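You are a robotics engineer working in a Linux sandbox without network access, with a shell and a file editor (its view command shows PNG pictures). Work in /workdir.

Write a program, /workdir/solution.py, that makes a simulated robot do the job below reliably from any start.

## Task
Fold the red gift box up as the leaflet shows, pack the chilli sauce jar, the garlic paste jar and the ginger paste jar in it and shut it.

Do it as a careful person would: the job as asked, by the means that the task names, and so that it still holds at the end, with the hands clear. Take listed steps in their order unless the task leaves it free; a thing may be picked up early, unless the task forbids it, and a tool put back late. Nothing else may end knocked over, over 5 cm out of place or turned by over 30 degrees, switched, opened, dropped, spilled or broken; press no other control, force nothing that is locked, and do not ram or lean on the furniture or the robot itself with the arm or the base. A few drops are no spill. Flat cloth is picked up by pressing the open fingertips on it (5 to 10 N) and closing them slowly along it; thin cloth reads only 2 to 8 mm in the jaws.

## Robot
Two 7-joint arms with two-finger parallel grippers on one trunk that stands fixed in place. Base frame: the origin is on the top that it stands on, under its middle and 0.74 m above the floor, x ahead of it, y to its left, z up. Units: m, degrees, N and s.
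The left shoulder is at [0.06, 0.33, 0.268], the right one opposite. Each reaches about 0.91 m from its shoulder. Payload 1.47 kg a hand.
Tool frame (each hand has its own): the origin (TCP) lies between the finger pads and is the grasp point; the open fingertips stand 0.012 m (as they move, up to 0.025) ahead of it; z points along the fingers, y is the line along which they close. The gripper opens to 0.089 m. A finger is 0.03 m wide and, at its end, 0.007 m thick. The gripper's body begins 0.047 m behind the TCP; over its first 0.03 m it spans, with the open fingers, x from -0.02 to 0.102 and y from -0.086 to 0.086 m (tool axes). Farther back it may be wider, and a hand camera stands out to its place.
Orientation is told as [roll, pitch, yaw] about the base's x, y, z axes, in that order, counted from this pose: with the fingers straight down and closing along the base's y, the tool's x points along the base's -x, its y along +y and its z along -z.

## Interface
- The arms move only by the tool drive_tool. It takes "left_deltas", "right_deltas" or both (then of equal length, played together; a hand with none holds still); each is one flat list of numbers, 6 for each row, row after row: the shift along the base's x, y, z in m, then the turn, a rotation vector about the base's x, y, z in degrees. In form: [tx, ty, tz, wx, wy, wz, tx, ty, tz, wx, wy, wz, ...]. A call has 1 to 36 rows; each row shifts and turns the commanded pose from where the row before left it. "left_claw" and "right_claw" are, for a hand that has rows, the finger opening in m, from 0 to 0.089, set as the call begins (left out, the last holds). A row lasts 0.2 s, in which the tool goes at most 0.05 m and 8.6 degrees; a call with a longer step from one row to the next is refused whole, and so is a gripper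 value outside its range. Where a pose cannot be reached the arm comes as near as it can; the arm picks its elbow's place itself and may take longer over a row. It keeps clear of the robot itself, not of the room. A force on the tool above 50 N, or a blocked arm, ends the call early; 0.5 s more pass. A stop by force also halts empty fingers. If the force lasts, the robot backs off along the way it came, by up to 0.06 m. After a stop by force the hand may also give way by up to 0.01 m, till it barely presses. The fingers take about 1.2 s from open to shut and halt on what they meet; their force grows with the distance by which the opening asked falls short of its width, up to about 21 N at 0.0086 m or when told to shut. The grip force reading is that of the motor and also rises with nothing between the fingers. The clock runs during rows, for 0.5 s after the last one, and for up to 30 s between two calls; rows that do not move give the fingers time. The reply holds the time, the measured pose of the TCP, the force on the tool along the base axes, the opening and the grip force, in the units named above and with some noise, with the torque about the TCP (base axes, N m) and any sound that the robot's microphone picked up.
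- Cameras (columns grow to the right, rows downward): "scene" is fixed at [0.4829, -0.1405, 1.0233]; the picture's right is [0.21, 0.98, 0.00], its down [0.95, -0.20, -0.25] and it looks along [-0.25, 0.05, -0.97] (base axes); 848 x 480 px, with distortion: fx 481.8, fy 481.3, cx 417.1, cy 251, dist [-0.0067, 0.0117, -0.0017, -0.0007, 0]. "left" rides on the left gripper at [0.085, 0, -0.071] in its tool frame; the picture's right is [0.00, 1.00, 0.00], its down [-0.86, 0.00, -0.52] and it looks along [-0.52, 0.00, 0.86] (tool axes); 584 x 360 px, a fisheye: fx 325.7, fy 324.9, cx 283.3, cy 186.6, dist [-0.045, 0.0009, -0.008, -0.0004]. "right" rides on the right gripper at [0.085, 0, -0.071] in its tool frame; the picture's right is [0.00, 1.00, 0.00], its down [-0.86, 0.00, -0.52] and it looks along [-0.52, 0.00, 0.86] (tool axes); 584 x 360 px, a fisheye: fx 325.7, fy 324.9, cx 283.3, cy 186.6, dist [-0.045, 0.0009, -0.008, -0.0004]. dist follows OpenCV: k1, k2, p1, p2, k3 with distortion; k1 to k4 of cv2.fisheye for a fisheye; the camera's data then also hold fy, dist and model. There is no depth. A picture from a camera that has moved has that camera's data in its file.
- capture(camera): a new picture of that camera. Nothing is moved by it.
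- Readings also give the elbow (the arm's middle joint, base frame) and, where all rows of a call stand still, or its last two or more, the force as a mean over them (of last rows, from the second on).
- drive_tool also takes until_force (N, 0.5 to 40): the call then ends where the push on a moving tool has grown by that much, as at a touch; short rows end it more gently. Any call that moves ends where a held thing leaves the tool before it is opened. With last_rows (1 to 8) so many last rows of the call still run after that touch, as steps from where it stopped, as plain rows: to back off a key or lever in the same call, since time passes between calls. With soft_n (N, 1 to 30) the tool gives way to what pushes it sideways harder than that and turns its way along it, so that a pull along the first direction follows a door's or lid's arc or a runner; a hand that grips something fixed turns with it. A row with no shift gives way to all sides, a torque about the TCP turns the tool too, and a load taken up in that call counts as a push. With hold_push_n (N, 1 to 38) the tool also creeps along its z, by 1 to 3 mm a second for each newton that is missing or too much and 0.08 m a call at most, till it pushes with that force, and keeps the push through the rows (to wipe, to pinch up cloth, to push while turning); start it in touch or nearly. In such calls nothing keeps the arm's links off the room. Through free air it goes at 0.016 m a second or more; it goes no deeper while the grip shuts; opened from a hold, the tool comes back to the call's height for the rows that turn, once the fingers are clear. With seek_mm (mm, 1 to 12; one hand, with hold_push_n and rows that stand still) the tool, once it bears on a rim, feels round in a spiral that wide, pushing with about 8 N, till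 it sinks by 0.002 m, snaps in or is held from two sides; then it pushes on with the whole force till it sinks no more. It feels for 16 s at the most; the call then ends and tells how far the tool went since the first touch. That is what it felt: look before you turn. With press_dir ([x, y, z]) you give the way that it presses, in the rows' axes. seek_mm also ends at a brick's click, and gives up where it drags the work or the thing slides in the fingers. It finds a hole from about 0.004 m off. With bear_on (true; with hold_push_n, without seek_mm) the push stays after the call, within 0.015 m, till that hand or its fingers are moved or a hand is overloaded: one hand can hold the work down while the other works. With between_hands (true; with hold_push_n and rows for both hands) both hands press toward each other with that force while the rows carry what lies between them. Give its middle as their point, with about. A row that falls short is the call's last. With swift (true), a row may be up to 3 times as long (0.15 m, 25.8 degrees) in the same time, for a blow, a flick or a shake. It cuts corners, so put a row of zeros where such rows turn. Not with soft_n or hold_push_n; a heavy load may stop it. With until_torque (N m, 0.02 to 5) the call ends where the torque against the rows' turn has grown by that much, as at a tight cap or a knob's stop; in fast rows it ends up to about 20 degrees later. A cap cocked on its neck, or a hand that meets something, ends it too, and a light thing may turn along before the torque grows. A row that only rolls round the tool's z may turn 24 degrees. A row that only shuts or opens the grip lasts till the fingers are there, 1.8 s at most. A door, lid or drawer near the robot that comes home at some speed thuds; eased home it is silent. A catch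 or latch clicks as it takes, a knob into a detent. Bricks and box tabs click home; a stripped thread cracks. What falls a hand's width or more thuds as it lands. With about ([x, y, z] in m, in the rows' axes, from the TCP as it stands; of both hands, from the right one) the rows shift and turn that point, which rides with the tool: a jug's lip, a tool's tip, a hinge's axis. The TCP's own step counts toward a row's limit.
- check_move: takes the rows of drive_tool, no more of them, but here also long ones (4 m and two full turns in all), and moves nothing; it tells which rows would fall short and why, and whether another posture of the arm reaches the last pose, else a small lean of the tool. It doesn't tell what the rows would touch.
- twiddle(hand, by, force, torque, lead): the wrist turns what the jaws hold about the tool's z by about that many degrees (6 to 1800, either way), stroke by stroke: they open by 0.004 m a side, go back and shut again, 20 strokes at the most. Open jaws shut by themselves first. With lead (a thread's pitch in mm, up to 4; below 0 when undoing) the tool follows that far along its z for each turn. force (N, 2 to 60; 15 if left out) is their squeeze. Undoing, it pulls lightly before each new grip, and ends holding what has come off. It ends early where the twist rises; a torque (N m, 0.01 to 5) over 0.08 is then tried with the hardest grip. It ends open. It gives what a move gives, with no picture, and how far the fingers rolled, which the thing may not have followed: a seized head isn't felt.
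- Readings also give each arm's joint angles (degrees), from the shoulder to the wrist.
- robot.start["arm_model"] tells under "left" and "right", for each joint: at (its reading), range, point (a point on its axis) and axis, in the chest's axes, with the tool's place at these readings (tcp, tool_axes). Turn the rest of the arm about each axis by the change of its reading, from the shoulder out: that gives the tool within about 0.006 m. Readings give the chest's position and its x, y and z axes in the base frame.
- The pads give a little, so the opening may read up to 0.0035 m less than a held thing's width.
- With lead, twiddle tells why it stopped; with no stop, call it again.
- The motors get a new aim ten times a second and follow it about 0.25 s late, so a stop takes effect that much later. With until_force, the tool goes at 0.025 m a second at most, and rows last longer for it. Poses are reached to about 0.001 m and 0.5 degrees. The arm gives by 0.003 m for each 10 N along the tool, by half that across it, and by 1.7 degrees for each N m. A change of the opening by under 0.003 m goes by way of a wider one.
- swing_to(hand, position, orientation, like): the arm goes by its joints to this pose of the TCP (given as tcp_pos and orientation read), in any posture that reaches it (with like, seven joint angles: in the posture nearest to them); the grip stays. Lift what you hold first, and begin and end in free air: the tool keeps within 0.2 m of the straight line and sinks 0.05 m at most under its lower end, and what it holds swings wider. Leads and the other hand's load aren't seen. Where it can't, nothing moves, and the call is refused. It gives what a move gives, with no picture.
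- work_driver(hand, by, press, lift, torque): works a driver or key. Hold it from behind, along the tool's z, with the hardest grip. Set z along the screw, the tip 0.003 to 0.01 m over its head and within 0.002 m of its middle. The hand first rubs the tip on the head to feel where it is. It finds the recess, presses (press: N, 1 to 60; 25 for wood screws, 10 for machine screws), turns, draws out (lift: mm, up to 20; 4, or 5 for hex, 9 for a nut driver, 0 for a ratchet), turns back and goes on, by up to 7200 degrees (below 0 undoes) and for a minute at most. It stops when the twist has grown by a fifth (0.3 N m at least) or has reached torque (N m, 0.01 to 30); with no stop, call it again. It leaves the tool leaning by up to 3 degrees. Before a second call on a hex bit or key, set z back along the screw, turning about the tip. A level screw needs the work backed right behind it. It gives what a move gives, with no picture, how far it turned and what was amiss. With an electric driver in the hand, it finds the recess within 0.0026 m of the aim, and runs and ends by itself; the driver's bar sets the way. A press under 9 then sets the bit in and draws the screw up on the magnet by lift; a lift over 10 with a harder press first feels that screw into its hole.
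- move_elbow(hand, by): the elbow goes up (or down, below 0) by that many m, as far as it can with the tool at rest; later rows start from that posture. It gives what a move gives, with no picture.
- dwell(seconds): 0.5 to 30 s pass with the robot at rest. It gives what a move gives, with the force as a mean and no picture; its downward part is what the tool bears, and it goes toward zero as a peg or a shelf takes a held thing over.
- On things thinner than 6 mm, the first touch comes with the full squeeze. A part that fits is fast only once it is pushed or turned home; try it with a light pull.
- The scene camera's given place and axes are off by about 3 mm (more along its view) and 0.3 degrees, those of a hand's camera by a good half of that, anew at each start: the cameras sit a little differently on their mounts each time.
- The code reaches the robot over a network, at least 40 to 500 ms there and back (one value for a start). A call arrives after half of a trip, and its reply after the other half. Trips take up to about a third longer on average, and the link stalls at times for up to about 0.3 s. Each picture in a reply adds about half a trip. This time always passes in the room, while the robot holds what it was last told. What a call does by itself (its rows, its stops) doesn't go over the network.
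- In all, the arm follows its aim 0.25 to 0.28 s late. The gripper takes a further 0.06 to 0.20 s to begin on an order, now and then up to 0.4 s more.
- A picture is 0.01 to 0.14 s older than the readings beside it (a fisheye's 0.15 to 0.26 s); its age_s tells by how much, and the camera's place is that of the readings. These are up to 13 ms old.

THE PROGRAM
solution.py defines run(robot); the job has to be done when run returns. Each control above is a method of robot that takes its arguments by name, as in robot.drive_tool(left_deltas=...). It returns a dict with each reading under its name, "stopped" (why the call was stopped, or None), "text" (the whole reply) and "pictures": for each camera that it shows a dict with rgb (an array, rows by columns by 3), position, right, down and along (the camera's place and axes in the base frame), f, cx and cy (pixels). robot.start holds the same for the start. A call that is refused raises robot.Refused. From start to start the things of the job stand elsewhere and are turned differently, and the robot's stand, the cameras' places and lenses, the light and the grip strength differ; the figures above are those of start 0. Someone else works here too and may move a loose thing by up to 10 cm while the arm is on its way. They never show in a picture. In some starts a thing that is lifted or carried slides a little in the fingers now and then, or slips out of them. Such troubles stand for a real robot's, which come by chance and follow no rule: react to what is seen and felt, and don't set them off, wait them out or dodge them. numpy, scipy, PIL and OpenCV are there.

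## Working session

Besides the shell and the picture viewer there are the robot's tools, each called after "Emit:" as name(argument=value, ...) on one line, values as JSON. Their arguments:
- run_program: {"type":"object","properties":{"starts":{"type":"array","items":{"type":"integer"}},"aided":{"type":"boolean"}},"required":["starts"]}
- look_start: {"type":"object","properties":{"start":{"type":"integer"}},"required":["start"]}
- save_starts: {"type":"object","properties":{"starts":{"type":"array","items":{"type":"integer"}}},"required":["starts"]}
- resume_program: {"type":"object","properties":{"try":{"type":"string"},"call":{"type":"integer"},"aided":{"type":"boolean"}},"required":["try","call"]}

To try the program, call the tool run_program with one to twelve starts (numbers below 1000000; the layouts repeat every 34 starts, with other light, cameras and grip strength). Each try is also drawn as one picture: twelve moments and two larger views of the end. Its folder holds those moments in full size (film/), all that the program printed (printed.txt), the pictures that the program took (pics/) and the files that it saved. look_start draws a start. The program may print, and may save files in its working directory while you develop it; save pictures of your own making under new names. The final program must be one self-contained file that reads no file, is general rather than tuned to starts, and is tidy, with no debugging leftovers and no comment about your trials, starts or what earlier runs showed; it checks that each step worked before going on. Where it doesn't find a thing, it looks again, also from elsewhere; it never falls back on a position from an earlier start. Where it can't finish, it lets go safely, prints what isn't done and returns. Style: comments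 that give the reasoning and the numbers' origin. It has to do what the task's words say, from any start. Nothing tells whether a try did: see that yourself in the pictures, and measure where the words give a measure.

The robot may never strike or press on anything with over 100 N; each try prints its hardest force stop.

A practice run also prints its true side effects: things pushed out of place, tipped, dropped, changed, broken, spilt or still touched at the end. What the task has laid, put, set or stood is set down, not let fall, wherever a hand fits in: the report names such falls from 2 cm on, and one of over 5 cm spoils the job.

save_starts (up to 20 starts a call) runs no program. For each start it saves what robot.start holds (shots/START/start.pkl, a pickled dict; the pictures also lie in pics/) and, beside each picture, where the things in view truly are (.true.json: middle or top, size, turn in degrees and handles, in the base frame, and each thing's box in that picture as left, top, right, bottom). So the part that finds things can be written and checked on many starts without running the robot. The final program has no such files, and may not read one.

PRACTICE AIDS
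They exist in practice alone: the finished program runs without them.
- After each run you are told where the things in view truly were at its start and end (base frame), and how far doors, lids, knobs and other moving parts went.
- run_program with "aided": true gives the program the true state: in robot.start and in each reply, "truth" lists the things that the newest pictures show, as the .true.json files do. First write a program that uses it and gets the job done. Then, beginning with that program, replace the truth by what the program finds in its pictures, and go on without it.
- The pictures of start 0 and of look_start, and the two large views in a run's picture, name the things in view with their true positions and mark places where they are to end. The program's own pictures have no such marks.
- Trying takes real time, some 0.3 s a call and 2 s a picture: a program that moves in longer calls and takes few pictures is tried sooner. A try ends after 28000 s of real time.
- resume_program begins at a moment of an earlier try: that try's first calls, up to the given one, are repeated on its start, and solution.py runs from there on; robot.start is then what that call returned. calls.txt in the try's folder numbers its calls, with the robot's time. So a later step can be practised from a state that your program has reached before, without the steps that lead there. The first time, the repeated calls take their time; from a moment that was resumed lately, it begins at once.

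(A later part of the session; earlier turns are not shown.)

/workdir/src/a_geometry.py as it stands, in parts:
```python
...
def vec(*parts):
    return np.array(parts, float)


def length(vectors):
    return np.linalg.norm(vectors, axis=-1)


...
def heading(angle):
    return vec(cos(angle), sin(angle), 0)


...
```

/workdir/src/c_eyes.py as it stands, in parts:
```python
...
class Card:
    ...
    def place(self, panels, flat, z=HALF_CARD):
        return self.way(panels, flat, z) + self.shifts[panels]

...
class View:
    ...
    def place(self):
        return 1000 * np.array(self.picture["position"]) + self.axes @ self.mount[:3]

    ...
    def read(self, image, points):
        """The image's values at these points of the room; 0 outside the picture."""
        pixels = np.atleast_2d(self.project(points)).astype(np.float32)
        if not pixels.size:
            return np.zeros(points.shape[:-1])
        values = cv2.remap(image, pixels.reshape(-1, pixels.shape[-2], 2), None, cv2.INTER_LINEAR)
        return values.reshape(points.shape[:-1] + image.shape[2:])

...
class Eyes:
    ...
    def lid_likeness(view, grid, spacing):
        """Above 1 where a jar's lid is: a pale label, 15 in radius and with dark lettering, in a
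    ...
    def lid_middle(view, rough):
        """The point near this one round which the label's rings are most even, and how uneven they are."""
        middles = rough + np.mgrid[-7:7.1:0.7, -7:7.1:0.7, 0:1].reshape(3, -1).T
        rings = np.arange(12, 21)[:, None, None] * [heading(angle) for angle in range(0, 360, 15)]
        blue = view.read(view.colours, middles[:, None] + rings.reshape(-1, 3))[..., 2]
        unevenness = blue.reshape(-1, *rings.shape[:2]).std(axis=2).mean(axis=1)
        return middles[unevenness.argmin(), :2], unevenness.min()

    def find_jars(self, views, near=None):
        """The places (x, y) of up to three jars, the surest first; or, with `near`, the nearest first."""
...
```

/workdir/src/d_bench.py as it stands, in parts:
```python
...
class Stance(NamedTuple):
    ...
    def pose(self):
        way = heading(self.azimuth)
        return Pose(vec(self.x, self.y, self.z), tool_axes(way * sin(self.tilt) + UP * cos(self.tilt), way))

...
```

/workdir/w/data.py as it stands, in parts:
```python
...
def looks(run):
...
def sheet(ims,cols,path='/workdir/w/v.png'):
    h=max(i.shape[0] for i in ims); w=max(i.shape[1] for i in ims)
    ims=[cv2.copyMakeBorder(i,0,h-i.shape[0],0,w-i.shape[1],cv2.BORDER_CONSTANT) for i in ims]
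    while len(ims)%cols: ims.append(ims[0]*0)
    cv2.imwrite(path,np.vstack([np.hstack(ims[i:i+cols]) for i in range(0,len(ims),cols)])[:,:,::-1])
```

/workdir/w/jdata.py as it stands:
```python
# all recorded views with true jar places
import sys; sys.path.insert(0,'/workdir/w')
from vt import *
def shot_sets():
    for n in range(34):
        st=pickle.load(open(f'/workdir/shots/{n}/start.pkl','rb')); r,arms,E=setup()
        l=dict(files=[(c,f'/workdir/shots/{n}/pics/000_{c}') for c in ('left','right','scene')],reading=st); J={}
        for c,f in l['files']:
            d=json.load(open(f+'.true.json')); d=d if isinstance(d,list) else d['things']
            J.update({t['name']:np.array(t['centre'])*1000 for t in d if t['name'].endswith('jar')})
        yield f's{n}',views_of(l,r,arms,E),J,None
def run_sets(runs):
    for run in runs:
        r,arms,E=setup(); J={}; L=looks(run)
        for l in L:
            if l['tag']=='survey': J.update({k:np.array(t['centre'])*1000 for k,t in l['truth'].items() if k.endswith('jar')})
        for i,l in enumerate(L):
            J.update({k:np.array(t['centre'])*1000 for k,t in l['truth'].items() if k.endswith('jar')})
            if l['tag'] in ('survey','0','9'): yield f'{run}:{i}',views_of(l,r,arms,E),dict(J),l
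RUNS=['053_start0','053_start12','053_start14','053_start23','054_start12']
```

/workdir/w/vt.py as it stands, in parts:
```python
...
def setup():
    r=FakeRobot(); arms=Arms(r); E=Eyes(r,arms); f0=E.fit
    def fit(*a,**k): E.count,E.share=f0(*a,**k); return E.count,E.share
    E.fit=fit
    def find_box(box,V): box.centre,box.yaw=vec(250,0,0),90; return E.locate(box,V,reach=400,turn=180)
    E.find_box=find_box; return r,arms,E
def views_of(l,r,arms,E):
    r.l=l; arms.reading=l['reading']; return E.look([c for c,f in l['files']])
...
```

Emit:
run_program(starts=[2,3,7,14,19,27], aided=true)

```text
start 2: the program ran to its end; ended at 214 s after 112 calls; force stops 0; side effects: gb chilli was dropped, not set down; chilli sauce jar was let fall 6 cm into its place; picture: runs/056_start2/film.png
truly, at the start (base frame, m): red gift box middle [0.247, -0.183, 0.002], turned 73.0 degrees; chilli sauce jar middle [0.064, 0.182, 0.02], turned -124.0 degrees; red gift box inside top [0.243, -0.182, 0.003], turned 73.0 degrees; garlic paste jar middle [0.176, 0.149, 0.02], turned 82.0 degrees; ginger paste jar middle [0.194, -0.553, 0.02], turned -81.0 degrees; red gift box right front ear middle [0.366, -0.094, 0.002], turned to -0.0 degrees (shut 90.0, open 0.0); red gift box left front ear middle [0.295, -0.324, 0.002], turned to -0.0 degrees (shut 90.0, open 0.0); red gift box right outer wall middle [0.285, -0.058, 0.002], turned to -0.0 degrees (shut 90.0, open 0.0); red gift box right wall top middle [0.296, -0.024, 0.002], turned to 0.0 degrees (shut 90.0, open 0.0); red gift box right inner wall middle [0.307, 0.01, 0.002], turned to 0.0 degrees (shut 90.0, open 0.0); red gift box front wall middle [0.331, -0.209, 0.002], turned to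 0.0 degrees (shut 90.0, open 0.0); red gift box right back ear middle [0.199, -0.042, 0.002], turned to 0.0 degrees (shut 90.0, open 0.0); red gift box left inner wall middle [0.187, -0.376, 0.002], turned to 0.0 degrees (shut 90.0, open 0.0); red gift box left wall top middle [0.197, -0.342, 0.002], turned to 0.0 degrees (shut 90.0, open 0.0); red gift box left outer wall middle [0.208, -0.308, 0.002], turned to -0.0 degrees (shut 90.0, open 0.0); red gift box back wall middle [0.161, -0.157, 0.002], turned to -0.0 degrees (shut 90.0, open 0.0)
truly, at the end (base frame, m): red gift box middle [0.247, -0.183, 0.002], turned 73.0 degrees; chilli sauce jar middle [0.061, 0.183, 0.02], turned -123.0 degrees; red gift box inside top [0.243, -0.182, 0.003], turned 73.0 degrees; garlic paste jar middle [0.27, 0.345, 0.02], turned 141.0 degrees; ginger paste jar middle [0.194, -0.553, 0.02], turned -81.0 degrees; red gift box right front ear middle [0.366, -0.094, 0.002], turned to -0.0 degrees (shut 90.0, open 0.0); red gift box front wall middle [0.331, -0.209, 0.002], turned to 0.0 degrees (shut 90.0, open 0.0); red gift box right outer wall middle [0.285, -0.058, 0.002], turned to -0.0 degrees (shut 90.0, open 0.0); red gift box right wall top middle [0.296, -0.024, 0.002], turned to 0.0 degrees (shut 90.0, open 0.0); red gift box right inner wall middle [0.307, 0.01, 0.002], turned to 0.0 degrees (shut 90.0, open 0.0); red gift box left front ear middle [0.295, -0.324, 0.002], turned to -0.0 degrees (shut 90.0, open 0.0); red gift box right back ear middle [0.199, -0.042, 0.002], turned to 0.0 degrees (shut 90.0, open 0.0); red gift box back wall middle [0.161, -0.157, 0.002], turned to -0.0 degrees (shut 90.0, open 0.0); red gift box left outer wall middle [0.208,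 -0.308, 0.002], turned to -0.0 degrees (shut 90.0, open 0.0); red gift box left wall top middle [0.197, -0.342, 0.002], turned to 0.0 degrees (shut 90.0, open 0.0); red gift box left back ear middle [0.127, -0.272, 0.002], turned to 0.0 degrees (shut 90.0, open 0.0)
truly, parts that move: red gift box right front ear turns from 90 (shut) to 0 (open) degrees: -0 at the start, -0 to -0 on the way, -0 at the end; red gift box left front ear turns from 90 (shut) to 0 (open) degrees: -0 at the start, -0 to -0 on the way, -0 at the end; red gift box right outer wall turns from 90 (shut) to 0 (open) degrees: -0 at the start, -0 to -0 on the way, -0 at the end; red gift box right wall top turns from 90 (shut) to 0 (open) degrees: 0 at the start, 0 to 0 on the way, 0 at the end; red gift box right inner wall turns from 90 (shut) to 0 (open) degrees: 0 at the start, 0 to 0 on the way, 0 at the end; red gift box front wall turns from 90 (shut) to 0 (open) degrees: 0 at the start, 0 to 0 on the way, 0 at the end; red gift box right back ear turns from 90 (shut) to 0 (open) degrees: 0 at the start, 0 to 0 on the way, 0 at the end; red gift box left inner wall turns from 90 (shut) to 0 (open) degrees: 0 at the start, 0 to 0 on the way, 0 at the end
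[40s] survey: box 246,-182,73  | est  ey0.37
jars [[176, 151], [63, 183], [194, -552]]
  STOP 90.1 stopped in row 17 (left hand): the arm was blocked (forearm on something outside); the com
clear the table: stopped in row 17 (left hand): the arm was blocked (forearm on something outside); the commanded pose is now the measured one
  STOP 111.0 stopped in row 18 (left hand): the arm was blocked (forearm on something outside); the com
clear the table: stopped in row 18 (left hand): the arm was blocked (forearm on something outside); the commanded pose is now the measured one
  STOP 131.5 stopped in row 18 (left hand): the arm was blocked (forearm on something outside); the com
clear the table: stopped in row 18 (left hand): the arm was blocked (forearm on something outside); the commanded pose is now the measured one
  STOP 153.1 stopped in row 18 (left hand): the arm was blocked (forearm on something outside); the com
clear the table: stopped in row 18 (left hand): the arm was blocked (forearm on something outside); the commanded pose is now the measured one
  STOP 174.3 stopped in row 19 (left hand): the arm was blocked (forearm on something outside); the com
clear the table: stopped in row 19 (left hand): the arm was blocked (forearm on something outside); the commanded pose is now the measured one
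  STOP 203.4 stopped in row 5 (left hand): the arm was blocked (forearm on something outside); the comm
  STOP 204.8 stopped in row 1 (left hand): the arm was blocked (forearm on something outside); the comm
clear the table: stopped in row 1 (left hand): the arm was blocked (forearm on something outside); the commanded pose is now the measured one
  STOP 208.7 stopped in row 3 (left hand): the arm was blocked (forearm on something outside); the comm
while getting clear: stopped in row 3 (left hand): the arm was blocked (forearm on something outside); the commanded pose is now the measured one
[212s] FAILED at 0: it did not work in several tries: box 246,-182,73 err -0.3 1.0 0.13  ey0.45
calls 112 cpu 16

start 3: the program ran to its end; ended at 150 s after 104 calls; force stops 0; side effects: none; picture: runs/056_start3/film.png
truly, at the start (base frame, m): red gift box middle [0.228, -0.085, 0.002], turned 73.0 degrees; chilli sauce jar middle [0.277, 0.185, 0.02], turned -13.0 degrees; red gift box inside top [0.225, -0.083, 0.003], turned 73.0 degrees; garlic paste jar middle [0.101, 0.232, 0.02], turned -92.0 degrees; ginger paste jar middle [0.226, -0.417, 0.02], turned -106.0 degrees; red gift box left front ear middle [0.278, -0.225, 0.002], turned to -0.0 degrees (shut 90.0, open 0.0); red gift box right front ear middle [0.347, 0.005, 0.002], turned to -0.0 degrees (shut 90.0, open 0.0); red gift box right inner wall middle [0.286, 0.109, 0.002], turned to 0.0 degrees (shut 90.0, open 0.0); red gift box right wall top middle [0.276, 0.075, 0.002], turned to 0.0 degrees (shut 90.0, open 0.0); red gift box right outer wall middle [0.266, 0.041, 0.002], turned to -0.0 degrees (shut 90.0, open 0.0); red gift box front wall middle [0.313, -0.11, 0.002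], turned to 0.0 degrees (shut 90.0, open 0.0); red gift box left outer wall middle [0.191, -0.21, 0.002], turned to -0.0 degrees (shut 90.0, open 0.0); red gift box left wall top middle [0.181, -0.244, 0.002], turned to 0.0 degrees (shut 90.0, open 0.0); red gift box left inner wall middle [0.171, -0.278, 0.002], turned to 0.0 degrees (shut 90.0, open 0.0); red gift box right back ear middle [0.179, 0.055, 0.002], turned to 0.0 degrees (shut 90.0, open 0.0); red gift box left back ear middle [0.11, -0.175, 0.002], turned to 0.0 degrees (shut 90.0, open 0.0)
truly, at the end (base frame, m): red gift box middle [0.228, -0.085, 0.002], turned 73.0 degrees; chilli sauce jar middle [0.277, 0.185, 0.02], turned -13.0 degrees; red gift box inside top [0.225, -0.083, 0.003], turned 73.0 degrees; garlic paste jar middle [0.101, 0.232, 0.02], turned -92.0 degrees; ginger paste jar middle [0.226, -0.417, 0.02], turned -106.0 degrees; red gift box front wall middle [0.313, -0.11, 0.002], turned to 0.0 degrees (shut 90.0, open 0.0); red gift box right inner wall middle [0.286, 0.109, 0.002], turned to 0.0 degrees (shut 90.0, open 0.0); red gift box left front ear middle [0.278, -0.225, 0.002], turned to -0.0 degrees (shut 90.0, open 0.0); red gift box right wall top middle [0.276, 0.075, 0.002], turned to 0.0 degrees (shut 90.0, open 0.0); red gift box right front ear middle [0.347, 0.005, 0.002], turned to -0.0 degrees (shut 90.0, open 0.0); red gift box right outer wall middle [0.266, 0.041, 0.002], turned to -0.0 degrees (shut 90.0, open 0.0); red gift box left outer wall middle [0.191, -0.21, 0.002], turned to -0.0 degrees (shut 90.0, open 0.0); red gift box left wall top middle [0.181, -0.244, 0.002], turned to 0.0 degrees (shut 90.0, open 0.0); red gift box right back ear middle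 [0.179, 0.055, 0.002], turned to 0.0 degrees (shut 90.0, open 0.0); red gift box left inner wall middle [0.171, -0.278, 0.002], turned to 0.0 degrees (shut 90.0, open 0.0); red gift box back wall middle [0.143, -0.059, 0.002], turned to -0.0 degrees (shut 90.0, open 0.0)
truly, parts that move: red gift box left front ear turns from 90 (shut) to 0 (open) degrees: -0 at the start, -0 to -0 on the way, -0 at the end; red gift box right front ear turns from 90 (shut) to 0 (open) degrees: -0 at the start, -0 to -0 on the way, -0 at the end; red gift box right inner wall turns from 90 (shut) to 0 (open) degrees: 0 at the start, 0 to 0 on the way, 0 at the end; red gift box right wall top turns from 90 (shut) to 0 (open) degrees: 0 at the start, 0 to 0 on the way, 0 at the end; red gift box right outer wall turns from 90 (shut) to 0 (open) degrees: -0 at the start, -0 to -0 on the way, -0 at the end; red gift box front wall turns from 90 (shut) to 0 (open) degrees: 0 at the start, 0 to 0 on the way, 0 at the end; red gift box left outer wall turns from 90 (shut) to 0 (open) degrees: -0 at the start, -0 to -0 on the way, -0 at the end; red gift box left wall top turns from 90 (shut) to 0 (open) degrees: 0 at the start, 0 to 0 on the way, 0 at the end
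[36s] survey: box 229,-85,74  | est  ey0.38
jars [[277, 185], [100, 231], [225, -418]]
clear the table: the jar is no longer where it was
clear the table: the jar is no longer where it was
clear the table: the jar is no longer where it was
clear the table: the jar is no longer where it was
clear the table: the jar is no longer where it was
clear the table: the jar is no longer where it was
clear the table: the jar is no longer where it was
[150s] FAILED at 0: it did not work in several tries: box 229,-85,74 err 0.6 -0.3 0.20  ey0.37
calls 104 cpu 19

start 7: the program ran to its end; ended at 896 s after 481 calls; force stops 0; side effects: none; picture: runs/056_start7/film.png
truly, at the start (base frame, m): red gift box middle [0.271, 0.104, 0.002], turned 108.0 degrees; chilli sauce jar middle [0.332, 0.442, 0.02], turned 41.0 degrees; red gift box inside top [0.267, 0.103, 0.003], turned 108.0 degrees; garlic paste jar middle [0.227, 0.437, 0.02], turned 171.0 degrees; ginger paste jar middle [0.085, -0.189, 0.02], turned -48.0 degrees; red gift box left front ear middle [0.392, 0.018, 0.002], turned to -0.0 degrees (shut 90.0, open 0.0); red gift box left wall top middle [0.323, -0.054, 0.002], turned to 0.0 degrees (shut 90.0, open 0.0); red gift box left outer wall middle [0.312, -0.02, 0.002], turned to -0.0 degrees (shut 90.0, open 0.0); red gift box left inner wall middle [0.335, -0.088, 0.002], turned to 0.0 degrees (shut 90.0, open 0.0); red gift box front wall middle [0.355, 0.132, 0.002], turned to 0.0 degrees (shut 90.0, open 0.0); red gift box left back ear middle [0.226, -0.037, 0.002], turned to 0.0 degrees (shut 90.0, open 0.0); red gift box right inner wall middle [0.207, 0.296, 0.002], turned to 0.0 degrees (shut 90.0, open 0.0); red gift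 box right front ear middle [0.316, 0.246, 0.002], turned to -0.0 degrees (shut 90.0, open 0.0); red gift box right wall top middle [0.218, 0.263, 0.002], turned to 0.0 degrees (shut 90.0, open 0.0); red gift box back wall middle [0.186, 0.076, 0.002], turned to -0.0 degrees (shut 90.0, open 0.0); red gift box right outer wall middle [0.23, 0.228, 0.002], turned to -0.0 degrees (shut 90.0, open 0.0)
truly, at the end (base frame, m): red gift box middle [0.254, 0.004, 0.002], turned 91.0 degrees; chilli sauce jar middle [0.332, 0.442, 0.02], turned 41.0 degrees; red gift box inside top [0.25, 0.004, 0.003], turned 91.0 degrees; garlic paste jar middle [0.227, 0.437, 0.02], turned 171.0 degrees; ginger paste jar middle [0.27, -0.346, 0.02], turned -123.0 degrees; red gift box right wall top middle [0.253, 0.099, 0.067], turned to 79.4 degrees (shut 90.0, open 0.0); red gift box left wall top middle [0.255, -0.091, 0.067], turned to 80.5 degrees (shut 90.0, open 0.0); red gift box left lid wing middle [0.187, -0.108, 0.121], turned to 1.2 degrees (shut 90.0, open 0.0); red gift box right lid wing middle [0.185, 0.114, 0.121], turned to 0.3 degrees (shut 90.0, open 0.0); red gift box tuck flap middle [0.178, 0.003, 0.204], turned to -0.0 degrees (shut 90.0, open 0.0); red gift box right outer wall middle [0.253, 0.102, 0.034], turned to 89.6 degrees (shut 90.0, open 0.0); red gift box right inner wall middle [0.253, 0.095, 0.036], turned to 99.9 degrees (shut 90.0, open 0.0); red gift box left outer wall middle [0.255, -0.095, 0.034], turned to 89.6 degrees (shut 90.0, open 0.0); red gift box left inner wall middle [0.255, -0.088, 0.036], turned to 98.8 degrees (shut 90.0, open 0.0); red gift box front wall middle [0.312, 0.004, 0.034], turned to 88.3 degrees (shut 90.0, open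 0.0); red gift box lid middle [0.186, 0.003, 0.121], turned to 0.3 degrees (shut 90.0, open 0.0)
truly, parts that move: red gift box left front ear turns from 90 (shut) to 0 (open) degrees: -0 at the start, -21.1 to 168 on the way, 89.5 at the end; red gift box left wall top turns from 90 (shut) to 0 (open) degrees: 0 at the start, 0 to 91.2 on the way, 80.5 at the end; red gift box left outer wall turns from 90 (shut) to 0 (open) degrees: -0 at the start, -0 to 90.4 on the way, 89.6 at the end; red gift box left inner wall turns from 90 (shut) to 0 (open) degrees: 0 at the start, 0 to 110.3 on the way, 98.8 at the end; red gift box front wall turns from 90 (shut) to 0 (open) degrees: 0 at the start, -6.5 to 144.5 on the way, 88.3 at the end; red gift box left back ear turns from 90 (shut) to 0 (open) degrees: 0 at the start, -30.2 to 168.5 on the way, 89.5 at the end; red gift box right inner wall turns from 90 (shut) to 0 (open) degrees: 0 at the start, 0 to 109.4 on the way, 99.9 at the end; red gift box right front ear turns from 90 (shut) to 0 (open) degrees: -0 at the start, -21.1 to 170.7 on the way, 89.5 at the end
[42s] survey: box 271,103,108  | est  ey0.38
jars [[83, -189], [331, 441], [226, 437]]
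[81s] 0 clear the table: box 271,103,108 err -0.2 -0.8 0.01  ey0.35
  jars [[331, 441], [268, -347], [227, 436]] []
[144s] 1 raise the front wall: box 270,103,108 err 0.1 -0.9 0.10 f=55 ey0.34
[271s] 2 raise the back wall: box 283,36,91 err -0.7 -0.8 -0.02 f=25 ey0.40
[274s] 3 crease the back wall: box 283,36,91  | est b=86 be+=-13 be-=-14 f=26 ey0.32
[323s] 4 crease the front wall: box 280,36,89 err -0.7 -0.6 -0.12 f=84 fe+=-7 fe-=-7 ey0.33
[406s] 5 fold the ears in: box 263,-28,65 err -0.8 -0.4 -0.25 be+=90 f=79 fe+=90 fe-=-7 ey0.34
[500s] 6 fold the ears in: box 265,32,115 err -0.5 0.0 -0.10 be-=89 f=79 fe+=90 fe-=89 ey0.35
  ** heard: click, click 590.9
[610s] 7 roll a side wall in: box 248,-20,78 err 0.0 -0.3 -0.04 be+=90 be-=89 f=88 fe+=90 fe-=89 i+=98 o+=90 r+=81 ey0.36
  ** heard: click, click 673.5
[693s] 8 roll a side wall in: box 254,3,90 err 0.3 -0.4 -0.24 f=88 fe-=90 i+=100 i-=99 o+=90 o-=90 r+=79 r-=80 ey0.32
pack the jars: the jar is no longer where it was
pack the jars: the jar is no longer where it was
pack the jars: the jar is no longer where it was
pack the jars: the jar is no longer where it was
pack the jars: the jar is no longer where it was
pack the jars: the jar is no longer where it was
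pack the jars: the jar is no longer where it was
pack the jars: the jar is no longer where it was
pack the jars: the jar is no longer where it was
pack the jars: the jar is no longer where it was
[894s] FAILED at 9: it did not work in several tries: box 254,3,90 err 0.3 -0.3 -0.24 f=88 i+=100 i-=99 o+=90 o-=90 r+=79 r-=80 ey0.34
calls 481 cpu 33

start 14: the program ran to its end; ended at 791 s after 440 calls; force stops 3, the hardest at 55 N; side effects: none; picture: runs/056_start14/film.png
truly, at the start (base frame, m): red gift box middle [0.233, 0.119, 0.002], turned 97.0 degrees; chilli sauce jar middle [0.304, 0.372, 0.02], turned -8.0 degrees; red gift box inside top [0.229, 0.118, 0.003], turned 97.0 degrees; garlic paste jar middle [-0.013, 0.45, 0.02], turned 78.0 degrees; ginger paste jar middle [0.009, -0.091, 0.02], turned -55.0 degrees; red gift box left front ear middle [0.334, 0.011, 0.002], turned to -0.0 degrees (shut 90.0, open 0.0); red gift box front wall middle [0.321, 0.13, 0.002], turned to 0.0 degrees (shut 90.0, open 0.0); red gift box left outer wall middle [0.249, -0.011, 0.002], turned to -0.0 degrees (shut 90.0, open 0.0); red gift box left wall top middle [0.253, -0.047, 0.002], turned to 0.0 degrees (shut 90.0, open 0.0); red gift box left inner wall middle [0.258, -0.082, 0.002], turned to 0.0 degrees (shut 90.0, open 0.0); red gift box right front ear middle [0.305, 0.249, 0.002], turned to -0.0 degrees (shut 90.0, open 0.0); red gift box left back ear middle [0.161, -0.011, 0.002], turned to 0.0 degrees (shut 90.0, open 0.0); red gift box right outer wall middle [0.217, 0.249, 0.002], turned to -0.0 degrees (shut 90.0, open 0.0); red gift box back wall middle [0.144, 0.108, 0.002], turned to -0.0 degrees (shut 90.0, open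 0.0); red gift box right inner wall middle [0.208, 0.319, 0.002], turned to 0.0 degrees (shut 90.0, open 0.0); red gift box right wall top middle [0.212, 0.284, 0.002], turned to 0.0 degrees (shut 90.0, open 0.0)
truly, at the end (base frame, m): red gift box middle [0.247, -0.02, 0.002], turned 78.0 degrees; chilli sauce jar middle [0.304, 0.372, 0.02], turned -8.0 degrees; red gift box inside top [0.243, -0.019, 0.003], turned 78.0 degrees; garlic paste jar middle [0.269, 0.487, 0.02], turned 47.0 degrees; ginger paste jar middle [0.254, 0.415, 0.02], turned -10.0 degrees; red gift box right inner wall middle [0.274, 0.103, 0.071], turned to 62.3 degrees (shut 90.0, open 0.0); red gift box right wall top middle [0.279, 0.126, 0.047], turned to 36.6 degrees (shut 90.0, open 0.0); red gift box right lid wing middle [0.192, 0.106, 0.119], turned to 0.2 degrees (shut 90.0, open 0.0); red gift box right front ear middle [0.301, 0.066, 0.035], turned to 89.0 degrees (shut 90.0, open 0.0); red gift box left front ear middle [0.261, -0.12, 0.035], turned to 89.0 degrees (shut 90.0, open 0.0); red gift box right outer wall middle [0.273, 0.101, 0.023], turned to 40.5 degrees (shut 90.0, open 0.0); red gift box front wall middle [0.305, -0.032, 0.034], turned to 84.7 degrees (shut 90.0, open 0.0); red gift box right back ear middle [0.23, 0.083, 0.037], turned to 84.9 degrees (shut 90.0, open 0.0); red gift box left lid wing middle [0.146, -0.111, 0.119], turned to 1.1 degrees (shut 90.0, open 0.0); red gift box tuck flap middle [0.153, 0.001, 0.201], turned to -0.0 degrees (shut 90.0, open 0.0); red gift box lid middle [0.169, -0.003, 0.119], turned to 0.0 degrees (shut 90.0, open 0.0)
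truly, parts that move: red gift box left front ear turns from 90 (shut) to 0 (open) degrees: -0 at the start, -25.1 to 170.8 on the way, 89 at the end; red gift box front wall turns from 90 (shut) to 0 (open) degrees: 0 at the start, -5.6 to 145.8 on the way, 84.7 at the end; red gift box left outer wall turns from 90 (shut) to 0 (open) degrees: -0 at the start, -0 to 3.8 on the way, 0.6 at the end; red gift box left wall top turns from 90 (shut) to 0 (open) degrees: 0 at the start, 0 to 0.6 on the way, 0.5 at the end; red gift box left inner wall turns from 90 (shut) to 0 (open) degrees: 0 at the start, 0 to 0.4 on the way, 0.4 at the end; red gift box right front ear turns from 90 (shut) to 0 (open) degrees: -0 at the start, -25.1 to 170.2 on the way, 89 at the end; red gift box left back ear turns from 90 (shut) to 0 (open) degrees: 0 at the start, -23.9 to 167.9 on the way, 87.2 at the end; red gift box right outer wall turns from 90 (shut) to 0 (open) degrees: -0 at the start, -0.2 to 90.4 on the way, 40.5 at the end
[35s] survey: box 234,119,97  | est  ey0.37
jars [[305, 372], [9, -91]]
[115s] 0 clear the table: box 234,119,97 err 0.7 -0.2 -0.05  ey0.38
  jars [[304, 372], [255, 415], [270, 487]] []
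[168s] 1 raise the front wall: box 235,118,97 err 1.9 -0.1 -0.01 f=53 ey0.37
[278s] 2 raise the back wall: box 292,41,92 err 0.7 -0.4 -0.11 f=26 ey0.46
[280s] 3 crease the back wall: box 292,41,92  | est b=84 be+=-10 be-=-10 f=27 ey0.33
[320s] 4 crease the front wall: box 291,42,91 err 1.1 -0.1 -0.04 be+=-9 f=84 fe+=-9 fe-=-9 ey0.35
[391s] 5 fold the ears in: box 266,-31,65 err 0.5 -0.6 -0.20 be+=87 f=79 fe+=89 fe-=-9 ey0.39
[470s] 6 fold the ears in: box 267,30,115 err 0.7 -0.4 0.22 be-=88 f=80 fe+=89 fe-=89 ey0.39
  STOP 627.8 stopped in row 7 (left hand): the force on the tool passed its limit at 54 N (the readings
roll a side wall in: stopped in row 7 (left hand): the force on the tool passed its limit at 54 N (the readings are from after the stop); the commanded pose is now the measured one
  STOP 700.8 stopped in row 6 (left hand): the force on the tool passed its limit at 54 N (the readings
roll a side wall in: stopped in row 6 (left hand): the force on the tool passed its limit at 54 N (the readings are from after the stop); the commanded pose is now the measured one
  STOP 775.5 stopped in row 6 (left hand): the force on the tool passed its limit at 55 N (the readings
roll a side wall in: stopped in row 6 (left hand): the force on the tool passed its limit at 55 N (the readings are from after the stop); the commanded pose is now the measured one
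[790s] FAILED at 7: it did not work in several tries: box 249,-21,78 err 1.2 -0.5 -0.24 be+=85 be-=87 f=85 fe+=89 fe-=89 i+=62 o+=40 r+=37 | est  ey0.44
calls 440 cpu 26

start 19: the program ran to its end; ended at 1032 s after 478 calls; force stops 0; side effects: none; picture: runs/056_start19/film.png
truly, at the start (base frame, m): red gift box middle [0.191, 0.081, 0.002], turned 96.0 degrees; chilli sauce jar middle [-0.005, 0.228, 0.021], turned 168.0 degrees; red gift box inside top [0.187, 0.08, 0.003], turned 96.0 degrees; garlic paste jar middle [0.187, 0.428, 0.02], turned 148.0 degrees; ginger paste jar middle [0.064, -0.205, 0.02], turned -26.0 degrees; red gift box left front ear middle [0.29, -0.03, 0.002], turned to 0.0 degrees (shut 90.0, open 0.0); red gift box front wall middle [0.279, 0.089, 0.002], turned to -0.0 degrees (shut 90.0, open 0.0); red gift box left outer wall middle [0.204, -0.05, 0.002], turned to 0.0 degrees (shut 90.0, open 0.0); red gift box left wall top middle [0.207, -0.085, 0.002], turned to -0.0 degrees (shut 90.0, open 0.0); red gift box left inner wall middle [0.211, -0.121, 0.002], turned to -0.0 degrees (shut 90.0, open 0.0); red gift box right front ear middle [0.266, 0.209, 0.002], turned to -0.0 degrees (shut 90.0, open 0.0); red gift box left back ear middle [0.116, -0.048, 0.002], turned to 0.0 degrees (shut 90.0, open 0.0); red gift box right outer wall middle [0.178, 0.211, 0.002], turned to 0.0 degrees (shut 90.0, open 0.0); red gift box right inner wall middle [0.171, 0.282, 0.002], turned to -0.0 degrees (shut 90.0, open 0.0); red gift box back wall middle [0.102, 0.072, 0.002], turned to -0.0 degrees (shut 90.0, open 0.0)
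truly, at the end (base frame, m): red gift box right wall top middle [0.249, 0.096, 0.067], turned to 76.3 degrees (shut 90.0, open 0.0); red gift box left wall top middle [0.244, -0.094, 0.067], turned to 81.3 degrees (shut 90.0, open 0.0); red gift box right front ear middle [0.284, 0.095, 0.035], turned to 89.5 degrees (shut 90.0, open 0.0); red gift box left front ear middle [0.28, -0.095, 0.035], turned to 89.8 degrees (shut 90.0, open 0.0); red gift box right lid wing middle [0.248, 0.088, 0.04], turned to 89.1 degrees (shut 90.0, open 0.0); red gift box right inner wall middle [0.249, 0.092, 0.036], turned to 102.9 degrees (shut 90.0, open 0.0); red gift box right outer wall middle [0.249, 0.099, 0.034], turned to 89.7 degrees (shut 90.0, open 0.0); red gift box left lid wing middle [0.244, -0.087, 0.04], turned to 89.1 degrees (shut 90.0, open 0.0); red gift box left outer wall middle [0.244, -0.098, 0.034], turned to 89.6 degrees (shut 90.0, open 0.0); red gift box left inner wall middle [0.245, -0.091, 0.036], turned to 98.0 degrees (shut 90.0, open 0.0); red gift box front wall middle [0.307, -0.001, 0.034], turned to 83.2 degrees (shut 90.0, open 0.0); red gift box lid middle [0.247, 0.001, 0.064], turned to 91.0 degrees (shut 90.0, open 0.0); red gift box tuck flap middle [0.301, -0.001, 0.033], turned to 88.5 degrees (shut 90.0, open 0.0); red gift box back wall middle [0.191, 0.002, 0.034], turned to 91.2 degrees (shut 90.0, open 0.0)
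truly, parts that move: red gift box left front ear turns from 90 (shut) to 0 (open) degrees: 0 at the start, -14.1 to 168.7 on the way, 89.8 at the end; red gift box front wall turns from 90 (shut) to 0 (open) degrees: -0 at the start, -5.1 to 141.8 on the way, 83.2 at the end; red gift box left outer wall turns from 90 (shut) to 0 (open) degrees: 0 at the start, 0 to 90.4 on the way, 89.6 at the end; red gift box left wall top turns from 90 (shut) to 0 (open) degrees: -0 at the start, -0.8 to 91.1 on the way, 81.3 at the end; red gift box left inner wall turns from 90 (shut) to 0 (open) degrees: -0 at the start, -0.3 to 109.4 on the way, 98 at the end; red gift box right front ear turns from 90 (shut) to 0 (open) degrees: -0 at the start, -14.1 to 171.8 on the way, 89.5 at the end; red gift box left back ear turns from 90 (shut) to 0 (open) degrees: 0 at the start, -25 to 169.4 on the way, 89.5 at the end; red gift box right outer wall turns from 90 (shut) to 0 (open) degrees: 0 at the start, -0.1 to 90.4 on the way, 89.7 at the end
[43s] survey: box 191,80,96  | est  ey0.38
jars [[64, -205], [187, 427], [-6, 229]]
[127s] 0 clear the table: box 191,80,96 err 0.3 -0.8 -0.21  ey0.60
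  jars [[270, -347], [269, 343], [187, 427]] []
[195s] 1 raise the front wall: box 191,81,96 err 0.5 -0.7 -0.06 f=55 ey0.53
[325s] 2 raise the back wall: box 288,41,91 err -0.2 -1.2 0.11 be+=-10 f=26 ey0.62
[329s] 3 crease the back wall: box 288,41,91  | est b=86 be+=-12 be-=-12 f=27 ey0.50
[375s] 4 crease the front wall: box 284,41,89 err -0.4 -1.0 -0.23 be+=-10 f=83 ey0.52
[464s] 5 fold the ears in: box 264,-30,65 err -0.3 -0.8 0.01 be+=89 f=78 fe+=91 ey0.63
[566s] 6 fold the ears in: box 263,31,115 err -0.4 -0.7 0.22 be-=90 f=78 fe+=91 fe-=90 ey0.55
  ** heard: click, click 659.8
[679s] 7 roll a side wall in: box 246,-22,78 err 0.3 -1.1 -0.17 be+=90 be-=90 f=88 fe+=90 fe-=90 i+=99 o+=90 r+=80 ey0.63
  ** heard: click, click 748.6
[769s] 8 roll a side wall in: box 256,0,90 err 0.5 -1.1 0.11 be+=90 f=88 fe-=90 i+=101 i-=98 o+=90 o-=90 r+=78 r-=81 | est fe-=94 ey0.57
[903s] 9 pack the jars: box 256,0,91 err -0.3 -0.9 -0.12 fe+=90 fe-=90 i+=101 i-=98 o+=90 o-=90 r+=78 r-=81 | est fe-=94 ey0.62
  jars [] [[1, -8], [-54, -7], [54, -5]]
[951s] 10 crease the tuck flap: box 254,0,90 err 0.1 -0.9 -0.08 tf=58 fe+=90 fe-=90 i+=102 i-=98 o+=90 o-=90 r+=77 r-=81 | est fe-=94 r+=81 ey0.52
[1030s] 11 shut the lid: box 247,-0,89 err 0.5 -0.9 -0.11 b=91 tf=88 f=83 fe+=90 fe-=90 i+=103 i-=98 l=91 o+=90 o-=90 r+=76 r-=81 w+=89 w-=89 | est tf=83 fe-=94 r+=81 w+=78 w-=78 ey0.62
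calls 478 cpu 27

start 27: the program ran to its end; ended at 193 s after 102 calls; force stops 0; side effects: none; picture: runs/056_start27/film.png
truly, at the start (base frame, m): red gift box middle [0.227, -0.056, 0.002], turned 119.0 degrees; chilli sauce jar middle [0.258, 0.222, 0.02], turned 111.0 degrees; red gift box inside top [0.224, -0.058, 0.003], turned 119.0 degrees; garlic paste jar middle [0.22, 0.32, 0.02], turned 47.0 degrees; ginger paste jar middle [0.234, -0.36, 0.02], turned -4.0 degrees; red gift box left front ear middle [0.362, -0.119, 0.002], turned to -0.0 degrees (shut 90.0, open 0.0); red gift box left inner wall middle [0.325, -0.233, 0.002], turned to 0.0 degrees (shut 90.0, open 0.0); red gift box left wall top middle [0.308, -0.202, 0.002], turned to 0.0 degrees (shut 90.0, open 0.0); red gift box left outer wall middle [0.29, -0.17, 0.002], turned to -0.0 degrees (shut 90.0, open 0.0); red gift box right front ear middle [0.247, 0.092, 0.002], turned to -0.0 degrees (shut 90.0, open 0.0); red gift box front wall middle [0.305, -0.013, 0.002], turned to 0.0 degrees (shut 90.0, open 0.0); red gift box left back ear middle [0.208, -0.203, 0.002], turned to 0.0 degrees (shut 90.0, open 0.0); red gift box right outer wall middle [0.164, 0.059, 0.002], turned to -0.0 degrees (shut 90.0, open 0.0); red gift box right wall top middle [0.147, 0.091, 0.002], turned to 0.0 degrees (shut 90.0, open 0.0); red gift box right inner wall middle [0.13, 0.122, 0.002], turned to 0.0 degrees (shut 90.0, open 0.0); red gift box back wall middle [0.149, -0.098, 0.002], turned to -0.0 degrees (shut 90.0, open 0.0)
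truly, at the end (base frame, m): red gift box middle [0.227, -0.056, 0.002], turned 119.0 degrees; chilli sauce jar middle [0.258, 0.222, 0.02], turned 111.0 degrees; red gift box inside top [0.224, -0.058, 0.003], turned 119.0 degrees; garlic paste jar middle [0.22, 0.32, 0.02], turned 47.0 degrees; ginger paste jar middle [0.234, -0.36, 0.02], turned -4.0 degrees; red gift box left front ear middle [0.362, -0.119, 0.002], turned to -0.0 degrees (shut 90.0, open 0.0); red gift box left wall top middle [0.308, -0.202, 0.002], turned to 0.0 degrees (shut 90.0, open 0.0); red gift box left outer wall middle [0.29, -0.17, 0.002], turned to -0.0 degrees (shut 90.0, open 0.0); red gift box left inner wall middle [0.325, -0.233, 0.002], turned to 0.0 degrees (shut 90.0, open 0.0); red gift box right front ear middle [0.247, 0.092, 0.002], turned to -0.0 degrees (shut 90.0, open 0.0); red gift box front wall middle [0.305, -0.013, 0.002], turned to 0.0 degrees (shut 90.0, open 0.0); red gift box left back ear middle [0.208, -0.203, 0.002], turned to 0.0 degrees (shut 90.0, open 0.0); red gift box right outer wall middle [0.164, 0.059, 0.002], turned to -0.0 degrees (shut 90.0, open 0.0); red gift box back wall middle [0.149, -0.098, 0.002], turned to -0.0 degrees (shut 90.0, open 0.0); red gift box right wall top middle [0.147, 0.091, 0.002], turned to 0.0 degrees (shut 90.0, open 0.0); red gift box right inner wall middle [0.13, 0.122, 0.002], turned to 0.0 degrees (shut 90.0, open 0.0)
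truly, parts that move: red gift box left front ear turns from 90 (shut) to 0 (open) degrees: -0 at the start, -0 to -0 on the way, -0 at the end; red gift box left inner wall turns from 90 (shut) to 0 (open) degrees: 0 at the start, 0 to 0 on the way, 0 at the end; red gift box left wall top turns from 90 (shut) to 0 (open) degrees: 0 at the start, 0 to 0 on the way, 0 at the end; red gift box left outer wall turns from 90 (shut) to 0 (open) degrees: -0 at the start, -0 to -0 on the way, -0 at the end; red gift box right front ear turns from 90 (shut) to 0 (open) degrees: -0 at the start, -0 to -0 on the way, -0 at the end; red gift box front wall turns from 90 (shut) to 0 (open) degrees: 0 at the start, 0 to 0 on the way, 0 at the end; red gift box left back ear turns from 90 (shut) to 0 (open) degrees: 0 at the start, 0 to 0 on the way, 0 at the end; red gift box right outer wall turns from 90 (shut) to 0 (open) degrees: -0 at the start, -0 to -0 on the way, -0 at the end
[44s] survey: box 228,-55,119  | est  ey0.38
jars [[257, 222], [220, 320], [233, -359]]
clear the table: the jar is no longer where it was
clear the table: the jar is no longer where it was
clear the table: the jar is no longer where it was
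clear the table: the jar is no longer where it was
clear the table: the jar is no longer where it was
clear the table: the jar is no longer where it was
clear the table: the jar is no longer where it was
[191s] FAILED at 0: it did not work in several tries: box 227,-55,119 err 0.1 0.4 -0.13  ey0.40
calls 102 cpu 18
```

```bash
cd /workdir && cat > w/jn.py <<'E'
import sys; sys.path.insert(0,'/workdir/w')
from jdata import *
r,arms,E=setup(); ims=[]
for run in sys.argv[1].split(','):
    L=looks(run); last=None
    for i,l in enumerate(L):
        if len(l['files'])==1 and l['tag']!='survey':
            v=views_of(l,r,arms,E)[0]; p=arms.pose(v.camera).place[:2]
            if last is not None and length(p-last)<5 or arms.pose(v.camera).place[2]>120: continue
            last=p; x,y=np.mgrid[p[0]-16:p[0]+16:2.,p[1]-16:p[1]+16:2.]; P=E.find_jars([v],p)
            x,y=np.mgrid[p[0]-130:p[0]+130:2.,p[1]-130:p[1]+130:2.]; g=np.stack([x,y,0*x+40],-1); Lk=E.lid_likeness(v,g,2.)
            print(run,i,p.round(),[np.round(q-p,1) for q in P],Lk[57:73,57:73].max().round(2),E.lid_middle(v,vec(*p,40))[1].round(2),v.read(v.usable,vec(*p,40)+17*np.array([heading(a) for a in range(0,360,20)])).min())
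            if not P or length(P[0]-p)>14: im=v.picture['rgb'].copy(); im[v.usable<.5]//=2; ims.append(im)
if ims: sheet(ims,3)
E
python3 w/jn.py 056_start2,056_start3,056_start7,056_start27,056_start19,056_start14
```

```text
056_start2 4 [257. 221.] [] 2.42 0.17 1.0
056_start3 4 [276. 183.] [] 2.49 0.22 1.0
056_start7 4 [  82. -191.] [array([2.7, 1.2])] 1.99 0.09 1.0
056_start7 27 [332. 442.] [array([-103.3,   -4.7])] 1.98 0.21 1.0
056_start7 35 [327. 440.] [array([-98.7,  -2.7])] 1.99 0.26 1.0
056_start7 39 [331. 443.] [array([-103.3,   -6. ])] 1.97 0.21 1.0
056_start27 4 [257. 221.] [] 2.42 0.17 1.0
056_start19 4 [  64. -205.] [array([-0.6,  1.9])] 1.8 0.13 1.0
056_start19 6 [ -7. 229.] [array([ 1.9, -1.2])] 2.43 0.12 1.0
056_start19 29 [ 270. -347.] [array([3.7, 2. ])] 2.0 0.12 1.0
056_start19 31 [268. 342.] [] 2.34 0.17 1.0
056_start19 33 [188. 427.] [array([1.4, 0.8])] 1.95 0.06 1.0
056_start14 5 [  9. -90.] [array([3.4, 0.1])] 2.85 0.12 1.0
056_start14 7 [-11. 450.] [array([-2.7, -0.1])] 1.9 0.05 1.0
```

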